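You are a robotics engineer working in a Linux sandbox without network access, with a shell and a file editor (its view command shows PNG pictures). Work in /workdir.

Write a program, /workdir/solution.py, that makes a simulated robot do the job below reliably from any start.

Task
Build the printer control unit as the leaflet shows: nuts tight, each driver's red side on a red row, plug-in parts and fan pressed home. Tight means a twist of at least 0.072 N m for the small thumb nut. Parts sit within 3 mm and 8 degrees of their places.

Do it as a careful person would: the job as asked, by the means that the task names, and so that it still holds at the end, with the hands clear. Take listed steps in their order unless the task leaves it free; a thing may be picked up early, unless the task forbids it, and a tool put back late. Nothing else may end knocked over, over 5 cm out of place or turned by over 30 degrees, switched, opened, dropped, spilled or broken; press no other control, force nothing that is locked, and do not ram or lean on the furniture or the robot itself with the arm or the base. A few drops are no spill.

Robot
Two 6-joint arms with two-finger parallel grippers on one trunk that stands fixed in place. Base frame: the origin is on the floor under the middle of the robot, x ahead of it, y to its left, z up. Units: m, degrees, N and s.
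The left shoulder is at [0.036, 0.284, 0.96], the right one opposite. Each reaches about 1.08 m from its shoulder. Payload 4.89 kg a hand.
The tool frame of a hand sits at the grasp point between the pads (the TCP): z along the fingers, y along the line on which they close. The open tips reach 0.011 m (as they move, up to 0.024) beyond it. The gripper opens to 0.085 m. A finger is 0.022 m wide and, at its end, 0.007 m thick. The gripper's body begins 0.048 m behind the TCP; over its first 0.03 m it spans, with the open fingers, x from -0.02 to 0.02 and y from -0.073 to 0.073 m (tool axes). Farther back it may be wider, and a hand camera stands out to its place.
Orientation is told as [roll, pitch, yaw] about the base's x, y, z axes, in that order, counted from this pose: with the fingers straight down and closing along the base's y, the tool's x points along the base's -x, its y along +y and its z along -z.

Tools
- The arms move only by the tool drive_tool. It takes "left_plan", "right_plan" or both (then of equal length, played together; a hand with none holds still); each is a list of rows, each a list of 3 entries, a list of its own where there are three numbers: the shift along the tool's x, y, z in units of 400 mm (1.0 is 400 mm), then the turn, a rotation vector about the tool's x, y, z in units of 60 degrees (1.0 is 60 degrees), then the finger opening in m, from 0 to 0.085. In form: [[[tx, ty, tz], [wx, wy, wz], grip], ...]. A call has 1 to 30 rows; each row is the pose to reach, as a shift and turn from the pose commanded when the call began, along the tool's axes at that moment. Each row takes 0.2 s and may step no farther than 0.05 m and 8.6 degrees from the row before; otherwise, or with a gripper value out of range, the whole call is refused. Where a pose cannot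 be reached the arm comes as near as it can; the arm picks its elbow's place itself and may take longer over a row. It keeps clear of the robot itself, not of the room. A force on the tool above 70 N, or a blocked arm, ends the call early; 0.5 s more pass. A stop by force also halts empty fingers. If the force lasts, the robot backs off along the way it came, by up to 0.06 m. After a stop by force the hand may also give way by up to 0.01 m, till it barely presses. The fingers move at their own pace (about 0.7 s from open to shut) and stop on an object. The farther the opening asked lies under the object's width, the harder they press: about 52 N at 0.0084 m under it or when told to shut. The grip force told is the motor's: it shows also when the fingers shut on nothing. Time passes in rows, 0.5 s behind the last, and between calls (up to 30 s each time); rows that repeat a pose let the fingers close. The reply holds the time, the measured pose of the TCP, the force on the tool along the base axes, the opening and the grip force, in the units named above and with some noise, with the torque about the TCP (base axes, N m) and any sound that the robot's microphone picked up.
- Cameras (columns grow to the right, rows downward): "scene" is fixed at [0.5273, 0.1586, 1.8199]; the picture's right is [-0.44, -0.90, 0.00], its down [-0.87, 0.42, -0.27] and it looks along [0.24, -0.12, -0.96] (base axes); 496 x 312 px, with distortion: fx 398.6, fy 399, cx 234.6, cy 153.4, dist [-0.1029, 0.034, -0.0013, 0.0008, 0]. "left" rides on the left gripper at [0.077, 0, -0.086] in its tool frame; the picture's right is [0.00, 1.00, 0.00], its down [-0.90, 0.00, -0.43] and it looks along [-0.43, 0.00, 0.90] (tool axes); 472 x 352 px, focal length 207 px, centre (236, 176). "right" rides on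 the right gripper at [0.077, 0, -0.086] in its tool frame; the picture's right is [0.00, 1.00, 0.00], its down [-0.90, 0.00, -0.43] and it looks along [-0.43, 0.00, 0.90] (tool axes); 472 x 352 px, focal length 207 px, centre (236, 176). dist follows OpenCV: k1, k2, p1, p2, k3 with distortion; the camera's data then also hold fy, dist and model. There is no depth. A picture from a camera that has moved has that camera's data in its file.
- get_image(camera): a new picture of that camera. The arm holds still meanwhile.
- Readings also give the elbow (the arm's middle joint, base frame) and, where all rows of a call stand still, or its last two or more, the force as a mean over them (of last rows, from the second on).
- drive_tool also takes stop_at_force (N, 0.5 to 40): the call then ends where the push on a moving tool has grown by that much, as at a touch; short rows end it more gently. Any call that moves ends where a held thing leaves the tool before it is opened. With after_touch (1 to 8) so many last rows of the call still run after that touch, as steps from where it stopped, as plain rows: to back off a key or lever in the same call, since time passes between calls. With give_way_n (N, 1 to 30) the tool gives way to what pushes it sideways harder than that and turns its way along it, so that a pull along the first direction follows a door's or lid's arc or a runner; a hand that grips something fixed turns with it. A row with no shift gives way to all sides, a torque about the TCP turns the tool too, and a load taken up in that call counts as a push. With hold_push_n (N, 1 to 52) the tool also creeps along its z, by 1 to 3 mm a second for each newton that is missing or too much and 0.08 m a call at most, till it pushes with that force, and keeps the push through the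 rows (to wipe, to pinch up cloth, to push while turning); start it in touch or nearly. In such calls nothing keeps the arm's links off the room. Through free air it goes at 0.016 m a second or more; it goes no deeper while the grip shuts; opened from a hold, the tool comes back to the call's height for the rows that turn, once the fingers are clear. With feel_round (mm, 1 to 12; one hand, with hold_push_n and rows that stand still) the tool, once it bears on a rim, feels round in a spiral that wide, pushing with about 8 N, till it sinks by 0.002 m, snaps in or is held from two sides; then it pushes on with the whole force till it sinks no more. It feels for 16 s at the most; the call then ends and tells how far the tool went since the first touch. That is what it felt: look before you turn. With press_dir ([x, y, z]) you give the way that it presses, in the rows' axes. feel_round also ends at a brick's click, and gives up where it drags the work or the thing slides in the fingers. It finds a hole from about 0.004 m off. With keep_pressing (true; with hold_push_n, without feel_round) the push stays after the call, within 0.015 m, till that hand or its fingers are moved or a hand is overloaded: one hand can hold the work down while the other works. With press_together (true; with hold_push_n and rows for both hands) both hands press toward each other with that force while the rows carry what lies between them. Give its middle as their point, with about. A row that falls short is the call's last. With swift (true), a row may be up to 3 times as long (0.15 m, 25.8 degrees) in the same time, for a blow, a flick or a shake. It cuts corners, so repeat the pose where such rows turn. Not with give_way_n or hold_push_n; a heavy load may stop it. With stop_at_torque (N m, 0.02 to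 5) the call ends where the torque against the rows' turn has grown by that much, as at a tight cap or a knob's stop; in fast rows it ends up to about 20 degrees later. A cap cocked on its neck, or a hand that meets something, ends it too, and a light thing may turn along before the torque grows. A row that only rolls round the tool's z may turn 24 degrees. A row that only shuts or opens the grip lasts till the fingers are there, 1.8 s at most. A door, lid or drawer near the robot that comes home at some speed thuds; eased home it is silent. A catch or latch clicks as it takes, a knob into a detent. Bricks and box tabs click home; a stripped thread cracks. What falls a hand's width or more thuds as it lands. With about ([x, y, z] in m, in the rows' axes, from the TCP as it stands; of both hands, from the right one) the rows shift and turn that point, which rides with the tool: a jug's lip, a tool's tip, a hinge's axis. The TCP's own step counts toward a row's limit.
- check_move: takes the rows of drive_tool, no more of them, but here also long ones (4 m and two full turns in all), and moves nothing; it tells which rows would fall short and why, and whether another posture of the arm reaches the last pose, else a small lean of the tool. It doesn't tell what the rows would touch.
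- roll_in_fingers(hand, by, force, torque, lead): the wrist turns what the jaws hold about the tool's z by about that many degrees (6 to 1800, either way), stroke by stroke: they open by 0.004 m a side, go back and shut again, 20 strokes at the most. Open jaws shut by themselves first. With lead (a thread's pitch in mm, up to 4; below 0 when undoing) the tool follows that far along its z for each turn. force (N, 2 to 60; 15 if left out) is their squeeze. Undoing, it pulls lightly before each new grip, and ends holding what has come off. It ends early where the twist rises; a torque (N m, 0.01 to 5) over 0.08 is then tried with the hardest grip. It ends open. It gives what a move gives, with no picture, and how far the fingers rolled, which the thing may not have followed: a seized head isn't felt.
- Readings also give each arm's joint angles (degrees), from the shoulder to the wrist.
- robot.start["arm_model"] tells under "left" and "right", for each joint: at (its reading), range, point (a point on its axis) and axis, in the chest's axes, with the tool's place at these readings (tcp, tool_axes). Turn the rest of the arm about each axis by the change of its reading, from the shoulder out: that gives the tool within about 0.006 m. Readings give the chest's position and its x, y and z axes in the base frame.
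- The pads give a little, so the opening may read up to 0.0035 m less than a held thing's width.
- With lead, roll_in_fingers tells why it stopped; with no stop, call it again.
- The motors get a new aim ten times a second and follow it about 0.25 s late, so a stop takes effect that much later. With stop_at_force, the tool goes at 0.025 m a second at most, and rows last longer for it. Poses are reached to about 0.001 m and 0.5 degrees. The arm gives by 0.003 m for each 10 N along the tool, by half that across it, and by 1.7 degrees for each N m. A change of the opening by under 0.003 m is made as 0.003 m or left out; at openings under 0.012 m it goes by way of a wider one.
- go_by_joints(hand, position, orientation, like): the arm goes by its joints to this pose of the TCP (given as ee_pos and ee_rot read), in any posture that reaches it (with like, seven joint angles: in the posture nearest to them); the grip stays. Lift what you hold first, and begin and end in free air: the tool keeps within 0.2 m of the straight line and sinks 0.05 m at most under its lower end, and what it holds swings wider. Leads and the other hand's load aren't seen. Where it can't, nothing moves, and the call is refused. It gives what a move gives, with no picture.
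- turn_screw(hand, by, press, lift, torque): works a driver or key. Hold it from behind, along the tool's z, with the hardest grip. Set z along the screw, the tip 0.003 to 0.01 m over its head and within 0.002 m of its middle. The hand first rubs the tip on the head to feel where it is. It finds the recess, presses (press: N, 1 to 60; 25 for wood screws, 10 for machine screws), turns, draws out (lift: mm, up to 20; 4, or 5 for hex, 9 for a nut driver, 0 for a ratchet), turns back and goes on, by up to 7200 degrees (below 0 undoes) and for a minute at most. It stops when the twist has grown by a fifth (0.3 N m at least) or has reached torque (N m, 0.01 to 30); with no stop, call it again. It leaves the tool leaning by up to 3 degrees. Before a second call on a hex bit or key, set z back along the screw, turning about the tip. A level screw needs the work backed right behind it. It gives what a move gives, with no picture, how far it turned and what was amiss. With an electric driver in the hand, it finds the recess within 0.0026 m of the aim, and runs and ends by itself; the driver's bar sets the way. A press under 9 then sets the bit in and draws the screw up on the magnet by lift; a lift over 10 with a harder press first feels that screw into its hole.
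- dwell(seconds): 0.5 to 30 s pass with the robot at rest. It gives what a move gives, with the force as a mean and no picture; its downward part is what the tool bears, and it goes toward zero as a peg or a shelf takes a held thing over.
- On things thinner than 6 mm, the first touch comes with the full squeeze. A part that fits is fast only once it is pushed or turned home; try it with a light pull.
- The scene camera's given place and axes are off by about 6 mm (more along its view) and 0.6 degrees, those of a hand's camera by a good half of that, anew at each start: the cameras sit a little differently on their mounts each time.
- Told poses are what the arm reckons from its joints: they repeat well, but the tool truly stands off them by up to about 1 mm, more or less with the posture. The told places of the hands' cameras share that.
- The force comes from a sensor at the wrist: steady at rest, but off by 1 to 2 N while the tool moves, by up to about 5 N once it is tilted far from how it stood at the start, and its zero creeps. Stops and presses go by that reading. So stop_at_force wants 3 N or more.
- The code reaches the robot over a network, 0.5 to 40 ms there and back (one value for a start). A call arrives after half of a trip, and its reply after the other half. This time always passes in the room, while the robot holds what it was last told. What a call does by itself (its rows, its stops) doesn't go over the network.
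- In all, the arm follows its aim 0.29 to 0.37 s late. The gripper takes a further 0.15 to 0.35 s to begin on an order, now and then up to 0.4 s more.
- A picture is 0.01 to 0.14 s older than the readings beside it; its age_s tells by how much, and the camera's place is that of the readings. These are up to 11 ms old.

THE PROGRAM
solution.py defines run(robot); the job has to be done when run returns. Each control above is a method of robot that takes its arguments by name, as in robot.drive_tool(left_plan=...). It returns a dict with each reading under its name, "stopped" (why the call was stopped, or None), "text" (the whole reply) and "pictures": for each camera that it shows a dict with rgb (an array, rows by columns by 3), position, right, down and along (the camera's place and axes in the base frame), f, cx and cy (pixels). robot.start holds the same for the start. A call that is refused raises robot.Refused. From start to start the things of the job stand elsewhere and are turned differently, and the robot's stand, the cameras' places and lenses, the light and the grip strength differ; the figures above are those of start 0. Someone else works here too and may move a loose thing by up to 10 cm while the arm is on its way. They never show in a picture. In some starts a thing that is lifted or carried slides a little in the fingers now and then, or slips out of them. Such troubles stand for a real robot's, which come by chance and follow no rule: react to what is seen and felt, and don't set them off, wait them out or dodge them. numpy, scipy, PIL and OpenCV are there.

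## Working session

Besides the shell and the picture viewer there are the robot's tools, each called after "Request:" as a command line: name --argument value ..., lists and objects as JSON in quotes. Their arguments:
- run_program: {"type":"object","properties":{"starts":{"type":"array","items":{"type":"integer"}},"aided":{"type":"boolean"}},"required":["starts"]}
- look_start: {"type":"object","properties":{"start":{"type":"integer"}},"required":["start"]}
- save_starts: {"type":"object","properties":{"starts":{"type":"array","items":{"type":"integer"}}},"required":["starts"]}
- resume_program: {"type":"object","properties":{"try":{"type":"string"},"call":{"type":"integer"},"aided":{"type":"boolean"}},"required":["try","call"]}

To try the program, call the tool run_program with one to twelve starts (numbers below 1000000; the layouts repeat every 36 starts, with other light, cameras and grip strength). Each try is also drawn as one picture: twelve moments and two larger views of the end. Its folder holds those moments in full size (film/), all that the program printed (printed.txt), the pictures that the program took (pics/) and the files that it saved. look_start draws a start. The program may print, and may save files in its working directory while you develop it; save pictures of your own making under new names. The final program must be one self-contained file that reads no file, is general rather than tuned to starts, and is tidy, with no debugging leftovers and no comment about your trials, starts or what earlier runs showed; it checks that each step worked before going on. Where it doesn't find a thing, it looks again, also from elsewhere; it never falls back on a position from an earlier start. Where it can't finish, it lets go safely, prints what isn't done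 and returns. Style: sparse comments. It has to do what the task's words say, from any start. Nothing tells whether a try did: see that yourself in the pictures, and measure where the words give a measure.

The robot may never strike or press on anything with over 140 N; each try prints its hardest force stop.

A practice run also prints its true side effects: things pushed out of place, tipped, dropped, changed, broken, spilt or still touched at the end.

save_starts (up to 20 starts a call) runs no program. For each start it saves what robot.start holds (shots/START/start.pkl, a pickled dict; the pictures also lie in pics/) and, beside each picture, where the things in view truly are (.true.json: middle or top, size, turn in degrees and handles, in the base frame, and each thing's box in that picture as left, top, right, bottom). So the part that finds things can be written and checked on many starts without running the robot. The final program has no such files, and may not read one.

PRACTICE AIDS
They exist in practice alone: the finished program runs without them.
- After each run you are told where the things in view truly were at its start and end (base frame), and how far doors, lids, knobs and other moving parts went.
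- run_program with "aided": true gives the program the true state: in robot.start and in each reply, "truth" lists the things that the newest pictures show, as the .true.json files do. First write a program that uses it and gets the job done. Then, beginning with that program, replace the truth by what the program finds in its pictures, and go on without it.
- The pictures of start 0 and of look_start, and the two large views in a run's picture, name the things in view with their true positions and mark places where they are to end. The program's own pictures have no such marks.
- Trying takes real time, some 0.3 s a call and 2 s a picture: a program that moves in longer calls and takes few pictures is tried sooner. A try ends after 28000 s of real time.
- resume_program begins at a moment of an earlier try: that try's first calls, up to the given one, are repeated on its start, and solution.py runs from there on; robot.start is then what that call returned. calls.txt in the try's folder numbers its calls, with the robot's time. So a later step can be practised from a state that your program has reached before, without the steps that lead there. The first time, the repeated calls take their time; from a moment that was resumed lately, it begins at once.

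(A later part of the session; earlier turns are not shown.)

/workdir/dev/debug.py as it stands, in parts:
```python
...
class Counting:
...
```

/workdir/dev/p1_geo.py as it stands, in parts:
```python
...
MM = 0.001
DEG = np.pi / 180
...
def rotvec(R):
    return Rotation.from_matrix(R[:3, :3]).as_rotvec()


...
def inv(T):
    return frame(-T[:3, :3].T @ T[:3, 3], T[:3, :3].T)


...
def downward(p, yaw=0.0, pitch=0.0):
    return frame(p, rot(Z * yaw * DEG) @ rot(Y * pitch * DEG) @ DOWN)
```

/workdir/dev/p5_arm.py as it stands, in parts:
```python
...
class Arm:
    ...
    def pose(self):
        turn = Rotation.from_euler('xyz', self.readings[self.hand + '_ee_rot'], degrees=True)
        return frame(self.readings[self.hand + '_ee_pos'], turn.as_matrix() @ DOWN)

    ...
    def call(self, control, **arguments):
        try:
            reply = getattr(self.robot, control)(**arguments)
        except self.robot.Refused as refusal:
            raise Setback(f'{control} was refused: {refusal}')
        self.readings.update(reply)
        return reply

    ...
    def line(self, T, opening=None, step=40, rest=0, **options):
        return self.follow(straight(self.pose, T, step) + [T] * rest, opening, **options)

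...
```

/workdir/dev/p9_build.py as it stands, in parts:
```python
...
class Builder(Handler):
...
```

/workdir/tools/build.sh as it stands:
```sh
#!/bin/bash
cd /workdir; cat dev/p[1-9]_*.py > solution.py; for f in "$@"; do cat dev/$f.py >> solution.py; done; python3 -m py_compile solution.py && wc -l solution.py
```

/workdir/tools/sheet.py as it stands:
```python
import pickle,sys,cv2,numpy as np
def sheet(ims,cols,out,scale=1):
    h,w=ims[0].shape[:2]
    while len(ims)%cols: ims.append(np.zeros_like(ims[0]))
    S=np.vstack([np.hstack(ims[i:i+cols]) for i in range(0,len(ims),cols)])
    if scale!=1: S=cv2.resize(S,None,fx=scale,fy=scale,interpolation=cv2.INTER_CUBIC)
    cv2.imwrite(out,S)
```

```bash
cd /workdir; cat dev/p7_grasps.py dev/p8_job.py
```

```text
# ---------------------------------------------------------------- grasps (mm, in the part's frame)

PAD = 11
FROM_ABOVE = {  # closing axis, width, and where the fingertips end; held so, a part can be set in
    'standoff': [(X, 13.1, (0, 0, 2)), (X, 13.1, (0, 0, 7.5))], 'nut': [(X, 15.6, (0, 0, 5)), (X, 15.6, (0, 0, 8.5))],
    'board': [(Y, 56, (0, 0, -3)), (X, 17.5, (0, -17, 3))], 'driver': [(X, 9.4, (0, 0, 8))],
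    'plug': [(Y, 15.9, (0, 0, 7.5)), (X, 12.1, (0, 0, 7.5))], 'relay': [(Y, 14.8, (0, 0, 10.5)), (X, 16.2, (0, 0, 10.5))],
    'supply': [(axis, width, (0, 44 * j, DECK + 1.5)) for axis, width in ((Y, 12), (X, 40.2)) for j in BOTH],
    'fan': [(Y, 40, (0, 0, 41)), (X, 44, (0, 0, 34))], **dict.fromkeys(FUSES, [(X, 5.2, (0, 0, 7))])}
FROM_SIDE = {  # closing axis, width, way of approach, fingertips; held so, a part's top is free for the other hand
    'standoff': [(Y, 13.1, X, (6, 0, -6))], 'nut': [(Y, 15.6, X, (7, 0, -5))], 'board': [], 'supply': [],
    'driver': [(Y, 20.5, X, (7, 0, -5.5)), (X, 15.25, Y, (0, 9.5, -5.5))],
    'plug': [(Y, 15.9, X, (5.5, 0, -6)), (X, 12.1, Y, (0, 7.5, -6))],
    'relay': [(X, 16.2, Y, (0, 7, -3)), (Y, 14.8, X, (7.5, 0, -3))],
    'fan': [(Y, 5.5, X, (6, 44.15 * j, 18)) for j in BOTH] + [(X, 44, Y, (0, -22, 18))],
    **dict.fromkeys(FUSES, [(Y, 18.3, unit(X - Z / 16), (2, 0, -6.5)), (X, 3.9, Y, (0, 8.5, -6.5))])}


class Grasp:
    """A tool pose in a part's frame. Its use is 'set', 'pass' to the other hand, or only to 'move' the part."""

    def __init__(self, use, width, closing, approach, tip, lean=0, cost=0.0):
        self.use, self.width, self.cost = use, width, cost + abs(lean) / 30
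        shift = PAD * lean / 45
        rise = (PAD - abs(shift)) * abs(np.sin(lean * DEG))
        self.tool = (frame((np.array(tip) - approach * rise) * MM, axes(closing, approach)) @ spin(Y, lean)
                     @ frame(np.array([shift, 0, -fingertip(width)]) * MM))


def turns(kind):
    """The turns about its own axis after which a part's faces lie as before."""
    return [rot(Z * yaw * DEG) for yaw in range(0, 360, 15 if kind in ROUND else 180)]


@functools.lru_cache
def top_grasps(kind):
    leans = (0, -10, 10, -20, 20) if kind in ('supply', 'board', 'standoff') else (0,)
    return [Grasp('set', width, R @ closing, -Z, tip, lean, 0.4 * rank)
            for rank, (closing, width, tip) in enumerate(FROM_ABOVE[kind]) for R in turns(kind) for lean in leans]


@functools.lru_cache
def side_grasps(kind):
    return [Grasp('pass', width, R @ unit(np.cross(Z, approach)), R @ approach, R @ tip, cost=1)
            for _, width, approach, tip in FROM_SIDE[kind] for R in turns(kind)]


def loose_grasps(thing):
    """Grasps across any pair of upright faces, upright or leaning."""
    shape, down = thing.shape, -thing.pose[2, :3]
    if thing.kind in LANDMARK:
        return []
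    if thing.kind == 'fan':
        pinches = [(Y, 5.5, np.array([0, 44.15 * j, 18])) for j in BOTH] + [(X, 44, np.array([0, 0, 38]))]
    else:
        pinches = [(axis, 2 * shape.extent @ axis / MM, shape.centre / MM) for axis in (X, Y, Z)]
    grasps = []
    for (closing, width, middle), R in itertools.product(pinches, turns(thing.kind)):
        if abs(R @ closing @ down) < 0.55 and width < 60:
            closing = R @ closing * (1 if abs(closing[2]) < 1 else np.sign(R[0, 0]) or 1)
            approach = unit(down - closing * (closing @ down))
            depth = min(((shape.corners / MM - middle) @ down).max() - 0.8, 8)
            grasps += [Grasp('move', width, closing, approach, middle + approach * depth, lean, 3)
                       for lean in (0, -12, 12, -24, 24, -36, 36, -45, 45)]
    return grasps


def bite(shape, tool, width):
    """How many mm the part's faces reach up between the pads."""
    x, y, z = apply(inv(tool), shape.dots).T / MM
    tip = fingertip(width)
    return min(tip - z[(np.abs(x) < PAD - 0.5) & (np.abs(side * y - width / 2) < 1.2)].min(initial=tip) for side in BOTH)


def above(T, mm):
    """The tool pose drawn back along the fingers."""
    return T @ frame(-Z * mm * MM)


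# ---------------------------------------------------------------- moving about

class Workcell:
    """Both arms, and what they know of the table."""

    def __init__(self, robot):
        readings = dict(robot.start)
        self.arms = [Arm(robot, hand, readings) for hand in HANDS]
        self.scene = Scene()

    def other(self, arm):
        return self.arms[arm is self.arms[0]]

    def room(self, arm, T, opening):
        """Free mm round the hand and what it holds, the table included."""
        solids = [(gripper(round(opening)), T)] + ([(arm.held.shape, T @ arm.hold)] if arm.held else [])
        return min(min(self.scene.room(*solid), self.scene.height(*solid)) for solid in solids)

    def route(self, arm, T, opening):
        """Poses that lead up, across and down to T, clear of everything known."""
        scene, start, hand = self.scene, arm.pose, gripper(round(opening))
        first, last = joints(arm.hand, start), joints(arm.hand, T)
        count = int(max(gap(start, T)[0] / 35, np.abs(last - first).max() / 12)) + 1
        stations = [frame(start[:3, 3] * (1 - t) + T[:3, 3] * t, tool_pose(arm.hand, first * (1 - t) + last * t))
                    for t in np.linspace(0, 1, count + 1)]
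        ceiling = 35 if arm.held or count < 3 else 100
        lifts = []
        for S in stations:
            S[0, 3] -= max(apply(S, hand.corners)[:, 0].max() + 0.016 - scene.back, 0) * (count > 2)
            lift = max(ceiling - scene.height(hand, S), 0)
            while lift < 150 and self.room(arm, shifted(S, Z * lift * MM), opening) < (15 if count > 2 else 5):
                lift += 10
            lifts.append(lift)
        for k, S in enumerate(stations):
            S[2, 3] += max(lifts[max(k - 1, 0):k + 2]) * MM
            while joints(arm.hand, S)[2] < JOINT_LOW[2]:
                S[:2, 3] += unit(SHOULDER * MIRROR[arm.hand] - S[:3, 3])[:2] * 3 * MM
        path, step = [start], 25 if arm.held else 40
        for S in stations[:1] * 2 + stations[1:] + stations[-1:] + [T]:
            path += straight(path[-1], S, step)
        return path[1:]

    def travel(self, arm, T, opening=None, alone=True):
        if alone:
            self.park(self.other(arm))
        widest = arm.width if opening is None else max(arm.width, opening)
        stopped = arm.follow(self.route(arm, T, np.clip(widest, 0, 85)) + [T], opening)
        if stopped or gap(arm.pose, T)[0] > 5:
            raise Setback(f'the {arm.hand} arm did not arrive: {stopped}')

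    def park(self, arm):
        place = np.array([0.6, 0.44, self.scene.table + 0.2]) * MIRROR[arm.hand]
        if np.linalg.norm(arm.pose[:3, 3] - place) > 0.02:
            self.travel(arm, downward(place), alone=False)

    def vantage(self, point, arms=None, unlike=()):
        """An arm and a pose for a close look at a point, from another side than the given views."""
        options = []
        for arm, yaw, lean, distance in itertools.product(arms or self.arms, range(0, 360, 30), (0, 15, 30), (55, 80, 110)):
            outward = unit((point - SHOULDER * MIRROR[arm.hand]) * (1, 1, 0))
            T = above(frame(point, rot(np.cross(outward, Z) * lean * DEG) @ rot(Z * yaw * DEG) @ DOWN), distance)
            sight = unit(apply(T, CAMERA[:3, 3]) - point)
            if not arm.held and arm.leeway(T, shifted(T, Z * 0.04)) > 0:
                cost = np.abs(joints(arm.hand, T) - joints(arm.hand, arm.pose)).max() / 150 + distance / 40
                cost += 3 * ramp(sight[2], 0.9, 1) + 3 * ramp(sight[2], 0.7, 0.4)
                cost += sum(3 * ramp(sight @ unit(view.pose[:3, 3] - point), 0.8, 1) for view in unlike)
                options.append((cost, arm, T))
        for _, arm, T in sorted(options, key=lambda option: option[0]):
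            if self.room(arm, T, 85) > 10 and not self.scene.hidden(T @ arm.mount, point):
                return arm, T
        raise Setback('found no place to look from')

    def sweep(self):
        """Pictures of the whole table, each arm taking its own half."""
        views = []
        for arm in self.arms:
            for x, pitch, ys in ((0.73, 0, (0.09, 0.29, 0.49)), (0.87, -10, (0.49, 0.29, 0.09))):
                for y in ys:
                    if arm.line(downward(np.array([x, y, 0.9]) * MIRROR[arm.hand], 0, pitch), 85, rest=1):
                        raise Setback('an arm was stopped above the table')
                    views.append(arm.look())
            arm.line(downward(np.array([0.6, 0.44, 0.93]) * MIRROR[arm.hand]))
        return views

    def survey(self):
        scene, views = self.scene, self.sweep()
        for arm in self.arms:
            arm.mount = find_mount([view for view in views if view.arm is arm][1])
        T = scene.find_large('supply', 'warm', views, np.arange(0.69, 0.78, 0.02))
        if T is None:
            raise Setback('the supply is not to be seen')
        supply = Thing('supply', refine(SHAPES['supply'], T, nearest_views(views, T[:3, 3], 5), (3, 3, 5, 0.05, 0.05, 1)).pose)
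        scene.things, scene.table, supply.placed = [supply], supply.pose[2, 3], True
        scene.find_bounds(views)
        T = scene.find_large('board', 'blue', views, [scene.table + 12 * MM])
        if T is None:
            raise Setback('the board is not to be seen')
        scene.things.append(Thing('board', T))
        calibrate(views, scene.things)
        scene.table = supply.pose[2, 3]
        scene.things.append(Thing('rest', scene.one('board').pose))
        scene.find_caddy(views)
        scene.take_in(views)
        scene.sides = [extreme(thing.centre[1] for thing in scene.things) for extreme in (min, max)]


# ---------------------------------------------------------------- taking, passing and putting down

class Handler(Workcell):
    def __init__(self, robot):
        super().__init__(robot)
        self.random = np.random.default_rng(0)

    def grasp_room(self, thing, grasp):
        """How to carry out a grasp here: its cost, the tool's pose and the opening to come in with; or None."""
        scene, shut = self.scene, gripper(round(grasp.width))
        T = thing.pose @ grasp.tool
        floor = 0.8 + (scene.height(*thing.solid) if thing.kind not in LANDMARK else 0)
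        deepest = max(max(floor, 0.8) - scene.height(shut, T), 0) / -T[2, 2]
        for short in (0, 1.5, 3):
            S = above(T, deepest + short)
            if bite(thing.shape, inv(thing.pose) @ S, grasp.width) < 1.4:
                return None
            if scene.room(shut, S, [thing]) > 0.3:
                break
        else:
            return None
        options = []
        for margin in (14, 9, 6):
            opening = max(round(grasp.width + margin), 13)
            room = min(scene.room(gripper(opening), above(S, back)) for back in (2, 14, 28))
            options.append((0.6 * max(3.5 - room, 0) + (14 - margin) / 10 + short / 3, S, opening, room))
            if room > 3.5:
                break
        best = min(options, key=lambda option: option[0])
        return best[:3] if best[3] > 0.8 else None

    def best_grasp(self, things, uses):
        """The cheapest workable way to take one of the things; uses(arm, thing, grasp) tells what would follow."""
        options = []
        for thing in things:
            for grasp in top_grasps(thing.kind) + side_grasps(thing.kind) + loose_grasps(thing):
                T = thing.pose @ grasp.tool
                for arm in self.arms if T[2, 2] < -0.6 else ():
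                    q = joints(arm.hand, T)
                    if arm.leeway(T, above(T, 45)) > 0:
                        cost = grasp.cost + 2 * (1 + T[2, 2]) + np.abs(q - joints(arm.hand, arm.pose)).max() / 200
                        cost += thing.failures * (0.7 + self.random.random()) + 4 * ramp(thing.quality, 0.55, 0.3)
                        options.append((cost, arm, thing, grasp))
        best = (np.inf,)
        for cost, arm, thing, grasp in sorted(options, key=lambda option: option[0]):
            if cost >= best[0]:
                break
            way = self.grasp_room(thing, grasp)
            if way and cost + way[0] < best[0]:
                extra = uses(arm, thing, grasp, way[1])
                if extra is not None and cost + way[0] + extra < best[0]:
                    best = (cost + way[0] + extra, arm, thing, grasp, *way[1:])
        return best[1:] or None

    def inspect(self, thing):
        arm, T = self.vantage(thing.centre, unlike=thing.views[:2])
        self.travel(arm, T, 85)
        self.scene.review(arm.look(), thing)

    def pick(self, find, uses):
        """Takes one of the things that find() gives, after a fresh look at it from above the grasp."""
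        scene, latest = self.scene, None
        for _ in range(9):
            things = find()
            if not things:
                raise Missing('it is not to be seen')
            plan = self.best_grasp(things, uses)
            if not plan:
                thing = min(things, key=lambda thing: thing.failures)
                if thing.failures >= 3:
                    raise Setback('there is no way to take hold of it')
                thing.failures += 1
                self.inspect(thing)
                continue
            arm, thing, grasp, T, opening = plan
            distance, angle = gap(arm.pose, T)
            if thing.views and thing.views[0] is latest and latest.arm is arm and distance < 90 and angle < 50:
                return self.take(*plan)
            for back, wide in ((35, 85), (35, opening + 20), (50, 85), (50, opening), (70, opening)):
                if self.room(arm, above(T, back), min(wide, 85)) > 8:
                    break
            self.travel(arm, above(T, back), min(wide, 85))
            latest = arm.look()
            scene.review(latest, thing)
        raise Setback('it could not be made out well enough')

    def take(self, arm, thing, grasp, T, opening):
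        scene, shut = self.scene, gripper(round(grasp.width))
        self.travel(arm, above(T, 18), opening)
        arm.grip(opening)
        advance = fingertip(grasp.width) - fingertip(opening)
        lowest = thing.kind not in LANDMARK and scene.height(shut, T) < scene.height(*thing.solid) + 1.3
        touched = arm.line(above(T, -(2.2 + advance) * lowest), step=4, rest=1, stop_at_force=4)
        early = -apply(inv(T), arm.pose[:3, 3])[2] / MM
        NOTE('descent', thing.kind, grasp.use, 'lowest', lowest, 'touched', bool(touched), 'early %.1f' % early, arm.force)
        if touched:
            arm.line(above(arm.pose, 0.8 + max(advance, 0)))
        hold = inv(T if touched and lowest and early < 1 else arm.pose) @ thing.pose
        arm.span = grasp.width
        if not touched or early < 2:
            arm.grip(0)
        NOTE('grip', 'width %.1f of %.1f' % (arm.width, grasp.width))
        if not arm.gripping or arm.opening:
            thing.failures += 1
            arm.grip(opening)
            arm.line(above(T, 30), step=10)
            raise Setback('the fingers did not get hold of it')
        arm.held, arm.hold = thing, hold
        if thing.kind != 'supply':
            scene.things.remove(thing)
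            lifted = shifted(arm.pose, Z * 9 * MM)
            arm.follow(straight(arm.pose, lifted, 5) + straight(lifted, above(lifted, 18), 10))
            self.check_grip(arm)
        return arm, grasp

    def check_grip(self, arm):
        if not arm.gripping:
            raise Setback('it slipped from the fingers')

    def measure_hold(self, arm, view, give=(1.5, 0.25, 1, 0.7, 3, 0.7)):
        """Finds how the part sits in the fingers now."""
        self.check_grip(arm)
        shape, T, others = arm.held.shape, view.tool @ arm.hold, self.scene.others(None)
        pivot = frame(apply(view.tool, Z * (fingertip(arm.span) - 3) * MM), view.tool)
        fits = [refine(shape, T, [view], give, others, pivot, (3, 2, 1.5))]
        if shape.radius < 0.07:
            found = climb(shape, T, [view], (3, 0, 3, 0, 9, 0), along=view.tool)[0]
            fits.append(refine(shape, found, [view], (1.5, 0.25, 1.5, 0.7, 5, 0.7), others, pivot, (3, 2, 1.5)))
        fit = fits[-1] if fits[-1].support > 1.15 * fits[0].support + 3 else fits[0]
        change = inv(pivot) @ fit.pose @ inv(T) @ pivot
        NOTE('hold', arm.held.kind, view.number, 'q', [round(f.quality, 2) for f in fits], 'moved', (change[:3, 3] / MM).round(2), (rotvec(change) / DEG).round(1))
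        if fit.quality < 0.2:
            raise Setback('it does not sit in the fingers as it should')
        arm.hold = inv(view.tool) @ fit.pose

    def let_go(self, arm, margin=10, back=25):
        thing = arm.held
        thing.pose, thing.views = arm.pose @ arm.hold, []
        arm.grip(max(arm.span + margin, 12.5))
        arm.held = None
        if thing not in self.scene.things:
            self.scene.things.append(thing)
        arm.line(above(arm.pose, back), step=8)
        return thing

    def spots(self, near, step=0.02):
        """Places on the table with how much free room they have, in mm, and how far they are from a point."""
        scene = self.scene
        points = np.array(list(itertools.product(np.arange(scene.front + 0.03, scene.back - 0.07, step),
                                                 np.arange(*scene.sides, step), [scene.table + 5 * MM])))
        free = np.min([thing.distance(points) for thing in scene.things], 0)
        return points, free / MM, np.linalg.norm((points - near)[:, :2], axis=1) / MM

    def meeting(self, giver, grasp):
        """A pose of the part, low over the table, where the other hand can take it with this grasp; and its cost."""
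        taker, own = self.other(giver), inv(giver.hold)
        local = axes(unit(own[:3, 2] - grasp.tool[:3, 2]), -unit(own[:3, 2] + grasp.tool[:3, 2]))
        points, free, far = self.spots(giver.pose[:3, 3], 0.04)
        costs = far / 150 + 3 * ramp(free, 50, 0) + 3 * ramp(points[:, 0] - self.scene.front, 0.12, 0.03) + 4 * np.abs(points[:, 1])
        options = [(costs[k] + abs(yaw) / 40 + abs(tip) / 15 + height / 40, k, yaw, tip, height) for k in np.argsort(costs)[:25]
                   for yaw in (0, -20, 20, -40, 40) for tip in (0, -12, 12) for height in (55, 80, 115)]
        facing = axes(-Y * MIRROR[giver.hand], Z)
        for cost, k, yaw, tip, height in sorted(options):
            R = rot(Z * yaw * DEG) @ rot(X * tip * DEG) @ facing @ local.T
            P = frame(points[k] + Z * height * MM - R @ giver.held.shape.centre, R)
            A, B = P @ own, P @ grasp.tool
            if (giver.leeway(A, above(A, 50)) > 2 and taker.leeway(B, above(B, 50)) > 2
                    and self.room(giver, A, giver.span + 12) > 14 and self.room(taker, B, grasp.width + 12) > 14):
                return cost, P
        return None

    def passable(self, giver, grasp):
        """Whether the other hand's fingers stay clear of the giver's with this grasp."""
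        own, T = gripper(round(giver.span)), giver.hold @ grasp.tool
        return min(own.distance(apply(T, gripper(round(grasp.width + margin)).dots)).min() for margin in (0, 12)) > 1.2 * MM

    def hand_over(self, giver, grasps):
        """Passes the part to the other hand, which takes it with one of the grasps."""
        scene, taker, thing = self.scene, self.other(giver), giver.held
        options = [(self.meeting(giver, grasp), cost + grasp.cost, grasp) for cost, grasp in grasps[:8]]
        options = [(found[0] + cost, found[1], grasp) for found, cost, grasp in options if found]
        if not options:
            raise Setback('the hands cannot meet')
        _, P, grasp = min(options, key=lambda option: option[0])
        self.travel(giver, P @ inv(giver.hold))
        self.measure_hold(giver, giver.look())
        if not self.passable(giver, grasp):
            raise Setback('it has slid too far into the fingers to be passed on')
        T, opening = giver.pose @ giver.hold @ grasp.tool, grasp.width + 12
        hand = Thing('other', giver.pose, gripper(round(giver.span)))
        scene.things.append(hand)
        try:
            self.travel(taker, above(T, 45), opening, alone=False)
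        finally:
            scene.things.remove(hand)
        self.check_grip(giver)
        taker.line(above(T, 12), step=12)
        touched = taker.line(T, step=4, rest=1, stop_at_force=4)
        early = -apply(inv(T), taker.pose[:3, 3])[2] / MM
        taker.span = grasp.width
        if early < 2:
            if touched:
                taker.line(above(taker.pose, 1))
            taker.grip(0)
        NOTE('handover', 'touched', bool(touched), 'early %.1f' % early, 'width %.1f of %.1f' % (taker.width, grasp.width), giver.force, taker.force)
        if taker.opening or not taker.gripping:
            taker.grip(opening)
            taker.line(above(T, 50), step=12)
            raise Setback('the other hand did not get hold of it')
        hold = inv(taker.pose) @ giver.pose @ giver.hold
        giver.grip(max(giver.span + 12, 13))
        giver.held, taker.held, taker.hold = None, thing, hold
        giver.line(above(giver.pose, 50), step=12)
        self.check_grip(taker)
        return taker

    def resting_place(self, arm, thing, hold, width, pickers, keep_out=None):
        """A tool pose that lays the thing down where one of the pickers can take it well; or None."""
        scene, shape, kind = self.scene, thing.shape, thing.kind
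        points, free, far = self.spots(thing.centre)
        if keep_out:
            free = np.minimum(free, keep_out(points))
        free -= shape.radius / MM
        costs = far / 100 + 6 * ramp(free, 35, 8) + 2 * ramp(points[:, 0] - scene.front - shape.radius, 0.05, 0.01)
        good = [k for k in np.argsort(costs) if free[k] > 8 and points[k, 0] > scene.front + shape.radius + 0.01
                and any(picker.spans(points[k]) for picker in pickers)][:40]
        up = thing.pose[2, :3]
        rests = [R @ rest for rest in RESTS[kind] for R in turns(kind) if -0.5 < rest[2] < (1.1 if kind in ROUND + ('fan',) else 0.9)]
        rest = max(rests, key=lambda rest: rest @ up - abs(rest @ inv(hold)[:3, 1]))
        level = thing.pose[:3, :3] @ Rotation.align_vectors([up], [rest])[0].as_matrix()
        shut, yaws = gripper(round(width)), sorted(range(-150, 181, 30), key=abs)
        for k, yaw in itertools.product(good, yaws):
            R = rot(Z * yaw * DEG) @ level
            P = frame(points[k] - R @ shape.centre, R)
            P[2, 3] -= scene.height(shape, P) * MM
            T = P @ inv(hold)
            T[2, 3] -= min(scene.height(shut, T), 0) * MM
            if arm.leeway(T, above(T, 30)) > 0 and scene.room(gripper(round(width + 12)), T) > 6 and scene.room(shape, P) > 8:
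                laid = Thing(kind, P)
                if any((P @ grasp.tool)[2, 2] < -0.9 and picker.leeway(P @ grasp.tool, above(P @ grasp.tool, 45)) > 3
                       and self.grasp_room(laid, grasp) for grasp in top_grasps(kind) + side_grasps(kind) for picker in pickers):
                    return T
        return None

    def put_down(self, arm, pickers, keep_out=None):
        T = self.resting_place(arm, arm.held, arm.hold, arm.span, pickers, keep_out)
        if T is None:
            raise Setback('there is no place to put it down')
        self.travel(arm, shifted(T, Z * 15 * MM))
        self.check_grip(arm)
        if arm.line(shifted(T, -Z * 3 * MM), step=4, rest=1, stop_at_force=4):
            arm.line(shifted(arm.pose, Z * 0.6 * MM))
        return self.let_go(arm)
```

```bash
cd /workdir; cat dev/p9_build.py dev/debug.py dev/g2.py tools/lib.py
```

```text
# ---------------------------------------------------------------- building the unit

class Slot:
    """A place for a part on the supply or the board. entry is how many mm above its seat the part first meets it."""

    def __init__(self, kind, base, x, y, z, entry):
        self.kind, self.base, self.offset, self.entry = kind, base, frame(np.array([x, y, z]) * MM), entry
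        self.thing, self.done = None, False

    def seats(self, scene):
        seat = scene.one(self.base).pose @ self.offset
        return [seat @ frame(R=R) for R in turns(self.kind)] if self.kind not in KEYED else [seat]

    def point(self, site):
        """Where the slot will be with the supply at this site."""
        return apply(site, self.offset[:3, 3] + Z * (DECK + STANDOFF_TOP) * MM * (self.base == 'board'))


KEYED = ('board', 'driver', 'plug')


def leaflet():
    """The slots in the order in which the leaflet fills them."""
    board = DECK + STANDOFF_TOP
    return [*(Slot('standoff', 'supply', x, y, DECK, STUD_TOP - DECK) for x, y in STUDS),
            Slot('board', 'supply', 0, 0, board, STUD_TOP - board),
            *(Slot('nut', 'supply', x, y, board + PCB_TOP, STUD_TOP - board - PCB_TOP) for x, y in STUDS),
            *(Slot(kind, 'board', x, y, SOCKET_TOP, -SHAPES[kind].corners[:, 2].min() / MM)
              for kind in ('driver', *FUSES, 'plug', 'relay') for x, y in SOCKETS[kind]),
            Slot('fan', 'supply', 0, 0, BLOCK_TOP, 6.9)]


class Builder(Handler):
    def __init__(self, robot):
        super().__init__(robot)
        self.slots = leaflet()

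    def pickers(self, slot, site):
        """The arms that should take a part from the table so that it gets to its slot."""
        setters = [arm for arm in self.arms if arm.spans(slot.point(site))]
        return setters if slot.kind in ROUND + ('board',) else [self.other(arm) for arm in setters]

    def lane(self, site, points):
        """How many mm points lie outside the ground that the supply needs, on its way and at the site."""
        supply = self.scene.one('supply')
        local, way = (apply(inv(supply.pose), p)[..., :2] for p in (points, site[:3, 3]))
        outside = [np.linalg.norm(np.maximum(np.abs(local - way * t) - supply.shape.half[0, :2], 0), axis=-1)
                   for t in np.linspace(0, 1, 12)]
        return np.min(outside, 0) / MM, outside[-1] / MM

    def in_the_way(self, site):
        things = [thing for thing in self.scene.things if not thing.placed]
        lanes = [self.lane(site, apply(thing.pose, thing.shape.corners if thing.shape.radius < 0.03 else thing.shape.dots[::9]))
                 for thing in things]
        start = self.scene.one('supply').pose
        return [thing for thing, (passing, staying) in zip(things, lanes)
                if passing.min() < min(6, self.lane(start, apply(thing.pose, thing.shape.corners))[0].min() - 1)
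                or staying.min() < (5 if thing.kind in FIXTURES else 18)]

    def choose_site(self):
        """Where the supply should stand so that the hands reach all slots, with the least clearing and carrying."""
        scene, supply, options = self.scene, self.scene.one('supply'), []
        for way in itertools.product(np.arange(0, -0.27, -0.015), np.arange(-0.24, 0.25, 0.015), [0]):
            site = shifted(supply.pose, way)
            if (apply(site, supply.shape.corners)[:, 0].min() < scene.front - 5 * MM
                    or max(slot.point(site)[0] for slot in self.slots) > scene.back - 0.105):
                continue
            pickers = [self.pickers(slot, site) for slot in self.slots]
            if all(pickers):
                options.append((6 * np.linalg.norm(way), site, pickers))
        reach = {thing: [arm for arm in self.arms if arm.spans(thing.centre)] for thing in scene.things}
        best = (np.inf, None)
        for cost, site, pickers in sorted(options, key=lambda option: option[0]):
            blocking = self.in_the_way(site) if cost < best[0] else [supply]
            if not any(thing.kind in FIXTURES + ('board', 'large nut') for thing in blocking):
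                for slot, arms in zip(self.slots, pickers):
                    cost += 0.1 * (len(arms) == 1) + np.mean([thing in blocking or not set(arms) & set(reach[thing])
                                                              for thing in scene.loose(slot.kind)] or 0)
                best = min(best, (cost, site), key=lambda option: option[0])
        return best[1]

    def draw_supply(self, site):
        scene, supply = self.scene, self.scene.one('supply')

        def uses(arm, thing, grasp, T):
            end = shifted(T, site[:3, 3] - supply.pose[:3, 3])
            return 0 if arm.leeway(end, above(end, 40)) > 0 else None

        arm, _ = self.pick(lambda: [supply], uses)
        arm.line(shifted(arm.pose, (site[:3, 3] - supply.pose[:3, 3]) * (1, 1, 0)), step=5, rest=1, stop_at_force=35)
        NOTE('dragged', arm.force, arm.width)
        self.let_go(arm, back=45)
        arm.grip(85)
        scene.review(arm.look(), supply)

    def position_supply(self):
        """Clears a lane and draws the supply to where both hands can work on it."""
        scene, supply = self.scene, self.scene.one('supply')
        site = self.choose_site()
        NOTE('site', site[:3, 3], [t.kind for t in self.in_the_way(site)])
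        for _ in range(14):
            blocking = self.in_the_way(site)
            if not blocking:
                break
            self.clear(blocking, site)
        if gap(site, supply.pose)[0] > 5:
            self.draw_supply(site)

    def clear(self, blocking, site):
        def keep_out(points):
            passing, staying = self.lane(site, points)
            return np.minimum(passing + 15, staying - 12) * (passing > 18)

        def pickers(thing):
            return self.pickers(next(slot for slot in self.slots if slot.kind == thing.kind), site)

        def uses(arm, thing, grasp, T):
            place = self.resting_place(arm, thing, inv(T) @ thing.pose, grasp.width, pickers(thing), keep_out)
            return None if place is None else 0

        arm, _ = self.pick(lambda: self.in_the_way(site), uses)
        self.put_down(arm, pickers(arm.held), keep_out)

    def berth(self, arm, slot, tool, width):
        """The cost and the number of the best seat for a part held with the tool so; or None."""
        options, now = [], joints(arm.hand, arm.pose)[5]
        for k, seat in enumerate(slot.seats(self.scene)):
            T = seat @ tool
            if arm.leeway(T, shifted(T, Z * 0.04)) > 0:
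                roll = joints(arm.hand, T)[5]
                options.append((abs(roll) / 200 + abs(roll - now) / 400, k, T))
        best = (np.inf,)
        for cost, k, T in sorted(options, key=lambda option: option[0]):
            if cost < best[0]:
                room = min(self.scene.room(gripper(round(width + margin)), above(T, margin / 4)) for margin in (0, 5))
                best = min(best, (cost + 0.5 * max(2 - room, 0), k)) if room > 0.2 else best
        return best if len(best) > 1 else None

    def fetch(self, slot):
        """Gets a part for the slot into a hand that can set it in."""
        site = self.scene.one('supply').pose

        @functools.lru_cache(maxsize=None)
        def takers(arm):
            found = [(self.berth(arm, slot, grasp.tool, grasp.width), grasp) for grasp in top_grasps(slot.kind)
                     if grasp.tool[2, 2] < -0.999 and (slot.kind not in ROUND or abs(grasp.tool[0, 1]) > 0.999)]
            return [(berth[0], grasp) for berth, grasp in found if berth]

        def direct(arm, grasp, tool):
            if grasp.use == 'set':
                berth = self.berth(arm, slot, tool, grasp.width)
                return berth and berth[0]
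            return 0 if grasp.use == 'pass' and takers(self.other(arm)) else None

        def uses(arm, thing, grasp, T):
            cost = direct(arm, grasp, inv(thing.pose) @ T)
            if cost is None and slot.kind != 'board':
                place = self.resting_place(arm, thing, inv(T) @ thing.pose, grasp.width, self.pickers(slot, site))
                return None if place is None else 3 * (grasp.use != 'move')
            return cost

        for _ in range(6):
            arm, grasp = self.pick(lambda: self.scene.loose(slot.kind), uses)
            if direct(arm, grasp, inv(arm.hold)) is None:
                self.put_down(arm, self.pickers(slot, site))
            elif grasp.use == 'set':
                return arm
            else:
                return self.hand_over(arm, [option for option in takers(self.other(arm)) if self.passable(arm, option[1])])
        raise Setback('it could not be brought within reach')

    def sight(self, arm, slot):
        """Measures the slot's base and the part in the fingers in one picture."""
        view, base = arm.look(), self.scene.one(slot.base)
        if not self.scene.locate(base, view, [(arm.held.shape, view.tool @ arm.hold)]):
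            raise Setback(f'the {base.kind} is not where it was')
        NOTE(DEBUG[-1])
        self.measure_hold(arm, view)

    def aim(self, arm, slot):
        """Brings the part to just above its slot; gives the tool's pose with the part home."""
        berth = self.berth(arm, slot, inv(arm.hold), arm.span)
        if not berth:
            raise Setback('it cannot be set in as it is held')

        def home():
            return slot.seats(self.scene)[berth[1]] @ inv(arm.hold)

        self.travel(arm, shifted(home(), Z * (slot.entry + 10) * MM))
        for _ in range(4):
            self.sight(arm, slot)
            hover = shifted(home(), Z * (slot.entry + 3) * MM)
            off, turned = gap(arm.pose, hover)
            arm.line(hover, step=5, rest=1)
            arm.settle(hover, 0.15)
            if off < 1 and turned < 1.5:
                break
        return home()

    def rise(self, arm, home):
        return (arm.pose[2, 3] - home[2, 3]) / MM

# ==== development only
import pickle, time, traceback
np.set_printoptions(precision=4,suppress=True,linewidth=200)
LOG=[]; TAG=['']
NAMES={'power supply':'supply','printer mainboard':'board','nylon standoff':'standoff','small thumb nut':'nut','stepper driver':'driver','red fuse':'red fuse','blue fuse':'blue fuse','yellow relay':'relay','green terminal plug':'plug','orange fan bridge':'fan','grey parts caddy':'caddy'}
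def _look(self):
    r=self.robot.get_image(camera=self.hand); p=dict(r['pictures'][self.hand]); v=View(p,self)
    p.update(hand=self.hand,state={k:x for k,x in self.readings.items() if k not in('pictures','text','truth','arm_model')},truth=r.get('truth'),tag=TAG[0],
             mount=self.mount,held=self.held.kind if self.held else None,hold=self.hold)
    LOG.append(p); v.meta=p; v.number=len(LOG)-1
    return v
Arm.look=_look
def save(): pickle.dump(LOG,open('log.pkl','wb'))
CALLS=[0]
class Counting:
    def __init__(s,r): s.r=r; s.start=r.start; s.Refused=r.Refused
    def __getattr__(s,k):
        f=getattr(s.r,k)
        def g(**kw):
            CALLS[0]+=1; r=f(**kw)
            extra=[l for l in r['text'].split('\n') if l and not l.startswith(('left_','right_','time_s','chest','left joints allow','right joints allow','stopped'))] if k!='get_image' else []
            if extra or (r.get('stopped') and 'stop_at_force' not in kw): print('   |',CALLS[0],k,r.get('stopped'),extra)
            return r
        return g
def checkpoint(w,name):
    keep=[(a.robot,a.readings) for a in w.arms]
    for a in w.arms: a.robot=None
    pickle.dump(w,open(name+'.pkl','wb')); print('== checkpoint',name,'call',CALLS[0],'t',w.arms[0].readings['time_s'])
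    for a,(r,_) in zip(w.arms,keep): a.robot=r
def restore(robot,path):
    w=pickle.load(open(path,'rb')); w.arms[0].readings.update(robot.start)
    for a in w.arms: a.robot=robot
    return w
def probe(w,arm,slot,home,offs,force=6):
    for dx,dy in offs:
        H=home@frame(np.array([dx,dy,0])*MM); top=shifted(H,Z*(slot.entry+2)*MM)
        arm.line(top,step=5,rest=1); arm.settle(top,0.12); f0=arm.force
        st=arm.line(shifted(H,-Z*1*MM),step=2,stop_at_force=force)
        print('  probe',slot.kind,(dx,dy),'rise %.1f'%w.rise(arm,H),'dF',(arm.force-f0).round(1),'w %.1f'%arm.width,'lateral',(apply(inv(H),arm.pose[:3,3])[:2]/MM).round(2))
        if (dx,dy)!=offs[-1]: arm.line(shifted(arm.pose,Z*(slot.entry+2-w.rise(arm,H))*MM),step=4)
def run(robot):
    robot=Counting(robot); w=Builder(robot)
    try:
        w.survey(); w.position_supply()
        for i,slot in enumerate(w.slots[:5]):
            arm=w.fetch(slot); home=w.aim(arm,slot)
            probe(w,arm,slot,home,[(0.6,0),(-0.6,0),(0,0.6),(0,-0.6),(1.2,0),(-1.2,0),(0,1.2),(0,-1.2),(0,0)] if i in(0,4) else [(0,0)])
            t=w.let_go(arm,6,30); t.placed=True
    except Exception: traceback.print_exc()
    finally: save()
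import sys,pickle,glob,time
sys.path.insert(0,'/workdir/tools')
from sheet import sheet
for _f in sorted(glob.glob('/workdir/dev/p[1-9]_*.py')): exec(compile(open(_f).read(),_f,'exec'),globals())
np.set_printoptions(precision=4,suppress=True,linewidth=200)
def load(path):
    L=pickle.load(open(path,'rb')); rd={}; rd.update(L[0]['state']); arms={h:Arm(None,h,rd) for h in HANDS}; views=[]; truth=[]
    for p in L:
        rd.update(p['state']); v=View(p,arms[p['hand']]); v.meta=p; views.append(v)
        if 'mount' in p: arms[p['hand']].mount=p['mount']
        tr=p.get('truth') or []
        for t in tr['things'] if isinstance(tr,dict) else tr:
            if not any(u['name']==t['name'] and u['centre']==t['centre'] for u in truth): truth.append(t)
    return arms,views,truth
def overlay(view,things,c=None,half=60,s=4,gain=1.3,found=True,flip=True):
    """things: (shape, pose in base)"""
    things=[(sh,inv(view.pose)@T) for sh,T in things]
    if c is None: c=view.pixels(apply(things[0][1],things[0][0].centre))
    hx,hy=(half,half) if np.isscalar(half) else half
    o=np.round(c).astype(int)-(hx,hy); o=np.clip(o,-300,450)
    a=cv2.copyMakeBorder(np.clip(view.rgb,0,255),500,500,500,500,0)[o[1]+500:o[1]+500+2*hy,o[0]+500:o[0]+500+2*hx,::-1]
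    a=(255*(a/255.)**(1/gain)).astype(np.uint8)
    a=np.ascontiguousarray(cv2.resize(a,None,fx=s,fy=s,interpolation=cv2.INTER_CUBIC))
    for i,(sh,T) in enumerate(things):
        P,uv,n,w,cl=find_edges(view,sh,T,things[:i]+things[i+1:],2)
        if not len(P): continue
        for q,r,k in zip(view.pixels(apply(T,P)),uv,cl):
            cv2.circle(a,tuple(np.round(((q-o+0.5)*s-0.5)*16).astype(int)),14,(255,0,255),-1,cv2.LINE_AA,4)
            if found and k>0.3: cv2.circle(a,tuple(np.round(((r-o+0.5)*s-0.5)*16).astype(int)),10,(255,255,0),-1,cv2.LINE_AA,4)
    return np.ascontiguousarray(a[::-1,::-1]) if flip else a
def signmap(v):
    col=np.array([(0,0,255),(255,80,0),(0,255,0),(0,255,255),(0,120,255),(255,255,255),(90,0,90)],np.float32)
    a=np.einsum('khw,kc->hwc',v.signs[:7],col)+(1-v.free)[...,None]*60
    return np.ascontiguousarray(np.clip(a,0,255).astype(np.uint8)[::-1,::-1])
def raw(v): return np.ascontiguousarray(np.clip(v.rgb,0,255).astype(np.uint8)[::-1,::-1,::-1])

NAMES={'power supply':'supply','printer mainboard':'board','nylon standoff':'standoff','small thumb nut':'nut','stepper driver':'driver','red fuse':'red fuse','blue fuse':'blue fuse','yellow relay':'relay','green terminal plug':'plug','orange fan bridge':'fan','grey parts caddy':'caddy'}
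def truth_of(v):
    tr=v.meta.get('truth') or []
    return tr['things'] if isinstance(tr,dict) else tr
def grid(ims,cols):
    while len(ims)%cols: ims.append(np.zeros_like(ims[0]))
    cv2.imwrite('/workdir/v/a.png',np.vstack([np.hstack(ims[i:i+cols]) for i in range(0,len(ims),cols)]))
def offline(path):
    arms,views,truth=load(path); w=Workcell.__new__(Workcell); w.arms=list(arms.values()); w.scene=Scene(); w.sweep=lambda:views[:12]
    for a in w.arms: a.mount=CAMERA
    w.survey(); return w,views,truth
def truth_in(views):
    out=[]
    for v in views:
        for t in truth_of(v):
            if not any(u['name']==t['name'] and u['centre']==t['centre'] for u in out): out.append(t)
    return out
def tilt(T): return np.degrees(np.arccos(np.clip(T[2,2],-1,1)))
def desc(t): return f"{t.kind}@{t.centre.round(3)} tilt {tilt(t.pose):.0f}"+(f" m{t.merit:.0f} s{t.share:.2f} q{t.quality:.2f} n{len(t.views)}" if hasattr(t,'merit') else '')
def last(): return sorted(glob.glob('/workdir/runs/*'))[-1]
def inhand(v,half=45,s=4,hold=None,**k):
    return overlay(v,[(SHAPES[v.meta['held']],v.tool@(v.meta['hold'] if hold is None else hold))],half=half,s=s,**k)
```

```bash
cd /workdir; cat runs/010_start0/printed.txt | cut -c1-220 | head -90; ls runs/010_start0 | head; ls runs
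```

```text
site [0.7964 0.0021 0.7302] ['fan', 'standoff']
descent standoff set lowest False touched False early 0.1 [0.4 0.3 0.9]
grip width 12.8 of 13.1
descent fan pass lowest False touched False early -0.6 [0.  0.  0.6]
grip width 6.0 of 5.5
descent supply set lowest False touched False early -0.7 [-0.1 -0.3  0.3]
grip width 12.0 of 12.0
dragged [5.6 0.5 0. ] 12.0
descent standoff set lowest False touched False early -0.4 [-0.4 -0.4  0.5]
grip width 12.8 of 13.1
('locate', 'supply', np.float64(0.7847413843191187), np.float64(139.08496005895742), (np.float64(1.054990824785794), np.float64(0.18191427181918807)))
hold standoff 17 q [np.float64(0.23), np.float64(0.11)] moved [-0.04  0.01 -0.05] [ 0. -0.  0.]
('locate', 'supply', np.float64(0.7869678741972508), np.float64(140.72171733625473), (np.float64(0.23057828318378334), np.float64(0.03282562421795725)))
hold standoff 18 q [np.float64(0.26), np.float64(0.07)] moved [-0.03  0.01 -0.05] [ 0.  -0.1  0. ]
('locate', 'supply', np.float64(0.7964844917348837), np.float64(140.80448248433945), (np.float64(0.22294182048928765), np.float64(0.033581903863283975)))
hold standoff 19 q [np.float64(0.31), np.float64(0.1)] moved [ 0.09  0.01 -0.04] [0.  0.1 0. ]
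  probe standoff (0.6, 0) rise 0.7 dF [-0.2  0.7  2.2] w 12.8 lateral [-0.53  0.34]
  probe standoff (-0.6, 0) rise 18.7 dF [-0.4  0.4  0.8] w 12.8 lateral [-0.14  0.28]
  probe standoff (0, 0.6) rise 0.6 dF [-1.7  0.6  4.4] w 12.8 lateral [-0.06 -0.01]
  probe standoff (0, -0.6) rise 0.5 dF [-1.1  1.   3.4] w 12.8 lateral [-0.08  0.78]
  probe standoff (1.2, 0) rise 0.6 dF [0.8 0.4 3.4] w 12.8 lateral [-0.52  0.26]
  probe standoff (-1.2, 0) rise 19.1 dF [0.3 0.2 0.6] w 12.8 lateral [0.31 0.12]
  probe standoff (0, 1.2) rise 18.6 dF [-0.2 -0.4  0.7] w 12.8 lateral [-0.21 -0.55]
  probe standoff (0, -1.2) rise 18.8 dF [0.6 0.5 0.7] w 12.8 lateral [0.2  0.78]
  probe standoff (0, 0) rise 18.7 dF [ 0.   0.  -0.5] w 12.8 lateral [-0.47 -0.21]
descent standoff set lowest False touched False early -0.2 [ 0.2 -0.1  1. ]
grip width 12.8 of 13.1
('locate', 'supply', np.float64(0.8121352480004755), np.float64(150.9176731063048), (np.float64(0.18878350375150135), np.float64(0.07872618094502741)))
hold standoff 21 q [np.float64(0.23), np.float64(0.1)] moved [-0.19 -0.01 -0.06] [-0.  -0.1  0. ]
('locate', 'supply', np.float64(0.8217799342174975), np.float64(147.94574687531883), (np.float64(0.13431319630532113), np.float64(0.06313199436971262)))
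hold standoff 22 q [np.float64(0.23), np.float64(0.08)] moved [ 0.06  0.01 -0.01] [ 0.  0. -0.]
  probe standoff (0, 0) rise 0.8 dF [-0.9  0.1  4.3] w 12.8 lateral [-0.03  0.28]
descent standoff set lowest False touched False early -0.5 [ 0.  -0.1  0.9]
grip width 13.2 of 13.1
('locate', 'supply', np.float64(0.7602970076730883), np.float64(153.90816755175018), (np.float64(0.5258777901445525), np.float64(0.0764095918371221)))
hold standoff 24 q [np.float64(0.38), np.float64(0.3)] moved [ 0.09 -0.04  0.05] [-0.  -0.1 -0. ]
('locate', 'supply', np.float64(0.8072217807427147), np.float64(157.2595783200517), (np.float64(0.19903384933471893), np.float64(0.036301964520370184)))
hold standoff 25 q [np.float64(0.47), np.float64(0.39)] moved [ 0.02 -0.04  0.01] [-0.  -0.1 -0. ]
  probe standoff (0, 0) rise 18.5 dF [-0.7 -0.2 -0.4] w 12.8 lateral [-0.02  0.27]
descent standoff set lowest False touched False early -0.2 [-0.1  0.3  0.3]
grip width 12.8 of 13.1
('locate', 'supply', np.float64(0.7461667636639456), np.float64(144.94963198866378), (np.float64(0.41112731418779747), np.float64(0.08408594539906585)))
hold standoff 27 q [np.float64(0.13), np.float64(0.17)] moved [-0.98  0.   -0.34] [ 0.   0.2 -0. ]
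Traceback (most recent call last):
  File "solution.py", line 1775, in run
    arm=w.fetch(slot); home=w.aim(arm,slot)
                            ~~~~~^^^^^^^^^^
  File "solution.py", line 1718, in aim
    self.sight(arm, slot)
    ~~~~~~~~~~^^^^^^^^^^^
  File "solution.py", line 1705, in sight
    self.measure_hold(arm, view)
    ~~~~~~~~~~~~~~~~~^^^^^^^^^^^
  File "solution.py", line 1405, in measure_hold
    raise Setback('it does not sit in the fingers as it should')
<run_path>.Setback: it does not sit in the fingers as it should
calls.txt
film
film.png
log.pkl
pics
printed.txt
solution.py
003_start14
004_start0
005_start0
006_start0
007_start0
008_start0
008_start1
008_start10
008_start11
008_start2
008_start3
008_start4
008_start5
008_start6
008_start7
008_start8
008_start9
009_start0
009_start2
009_start4
009_start5
010_start0
```

```bash
cd /workdir; cat > dev/e5.py <<'EOF'
def run(robot):
    robot=Counting(robot); w=Builder(robot); arm=w.arms[1]
    arm.line(downward(np.array([0.8,-0.05,0.9]),30),20,rest=2)
    def go(d,rows=1,rest=0,**k):
        R=arm.pose[:3,:3]; v=R.T@np.array(d)*MM/0.4
        plan=[[(v*(i+1)/rows).tolist(),[0,0,0],0.02] for i in range(rows)]; plan+=[plan[-1]]*rest
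        arm.call('drive_tool',right_plan=plan,**k)
    def series(name,steps,**k):
        P=arm.pose; c=np.zeros(3); print(name,k)
        for d in steps:
            go(d,**k); c+=d
            print('  cmd',c.round(2),'err',((arm.pose[:3,3]-P[:3,3])/MM-c).round(2),'rot',(rotvec(arm.pose@inv(P))/DEG).round(2))
    series('still',[0*X]*3)
    for a,n in((X,'x'),(Y,'y')):
        series(n+'0.2',[a*0.2]*4+[-a*0.2]*6+[a*0.2]*2)
    series('x1',[X,X,-X,-X,X,-X],rest=2)
    series('z',[-Z*3]*4+[Z*3]*4+[-Z]*4)
    series('z stop',[-Z*3]*3+[Z*3]*3,rows=2,stop_at_force=5)
    P=arm.pose; arm.call('dwell',seconds=3); print('dwell',(arm.pose[:3,3]-P[:3,3])/MM)
    print(arm.readings['text'])
EOF
tools/build.sh debug e5
```

```text
1782 solution.py
```

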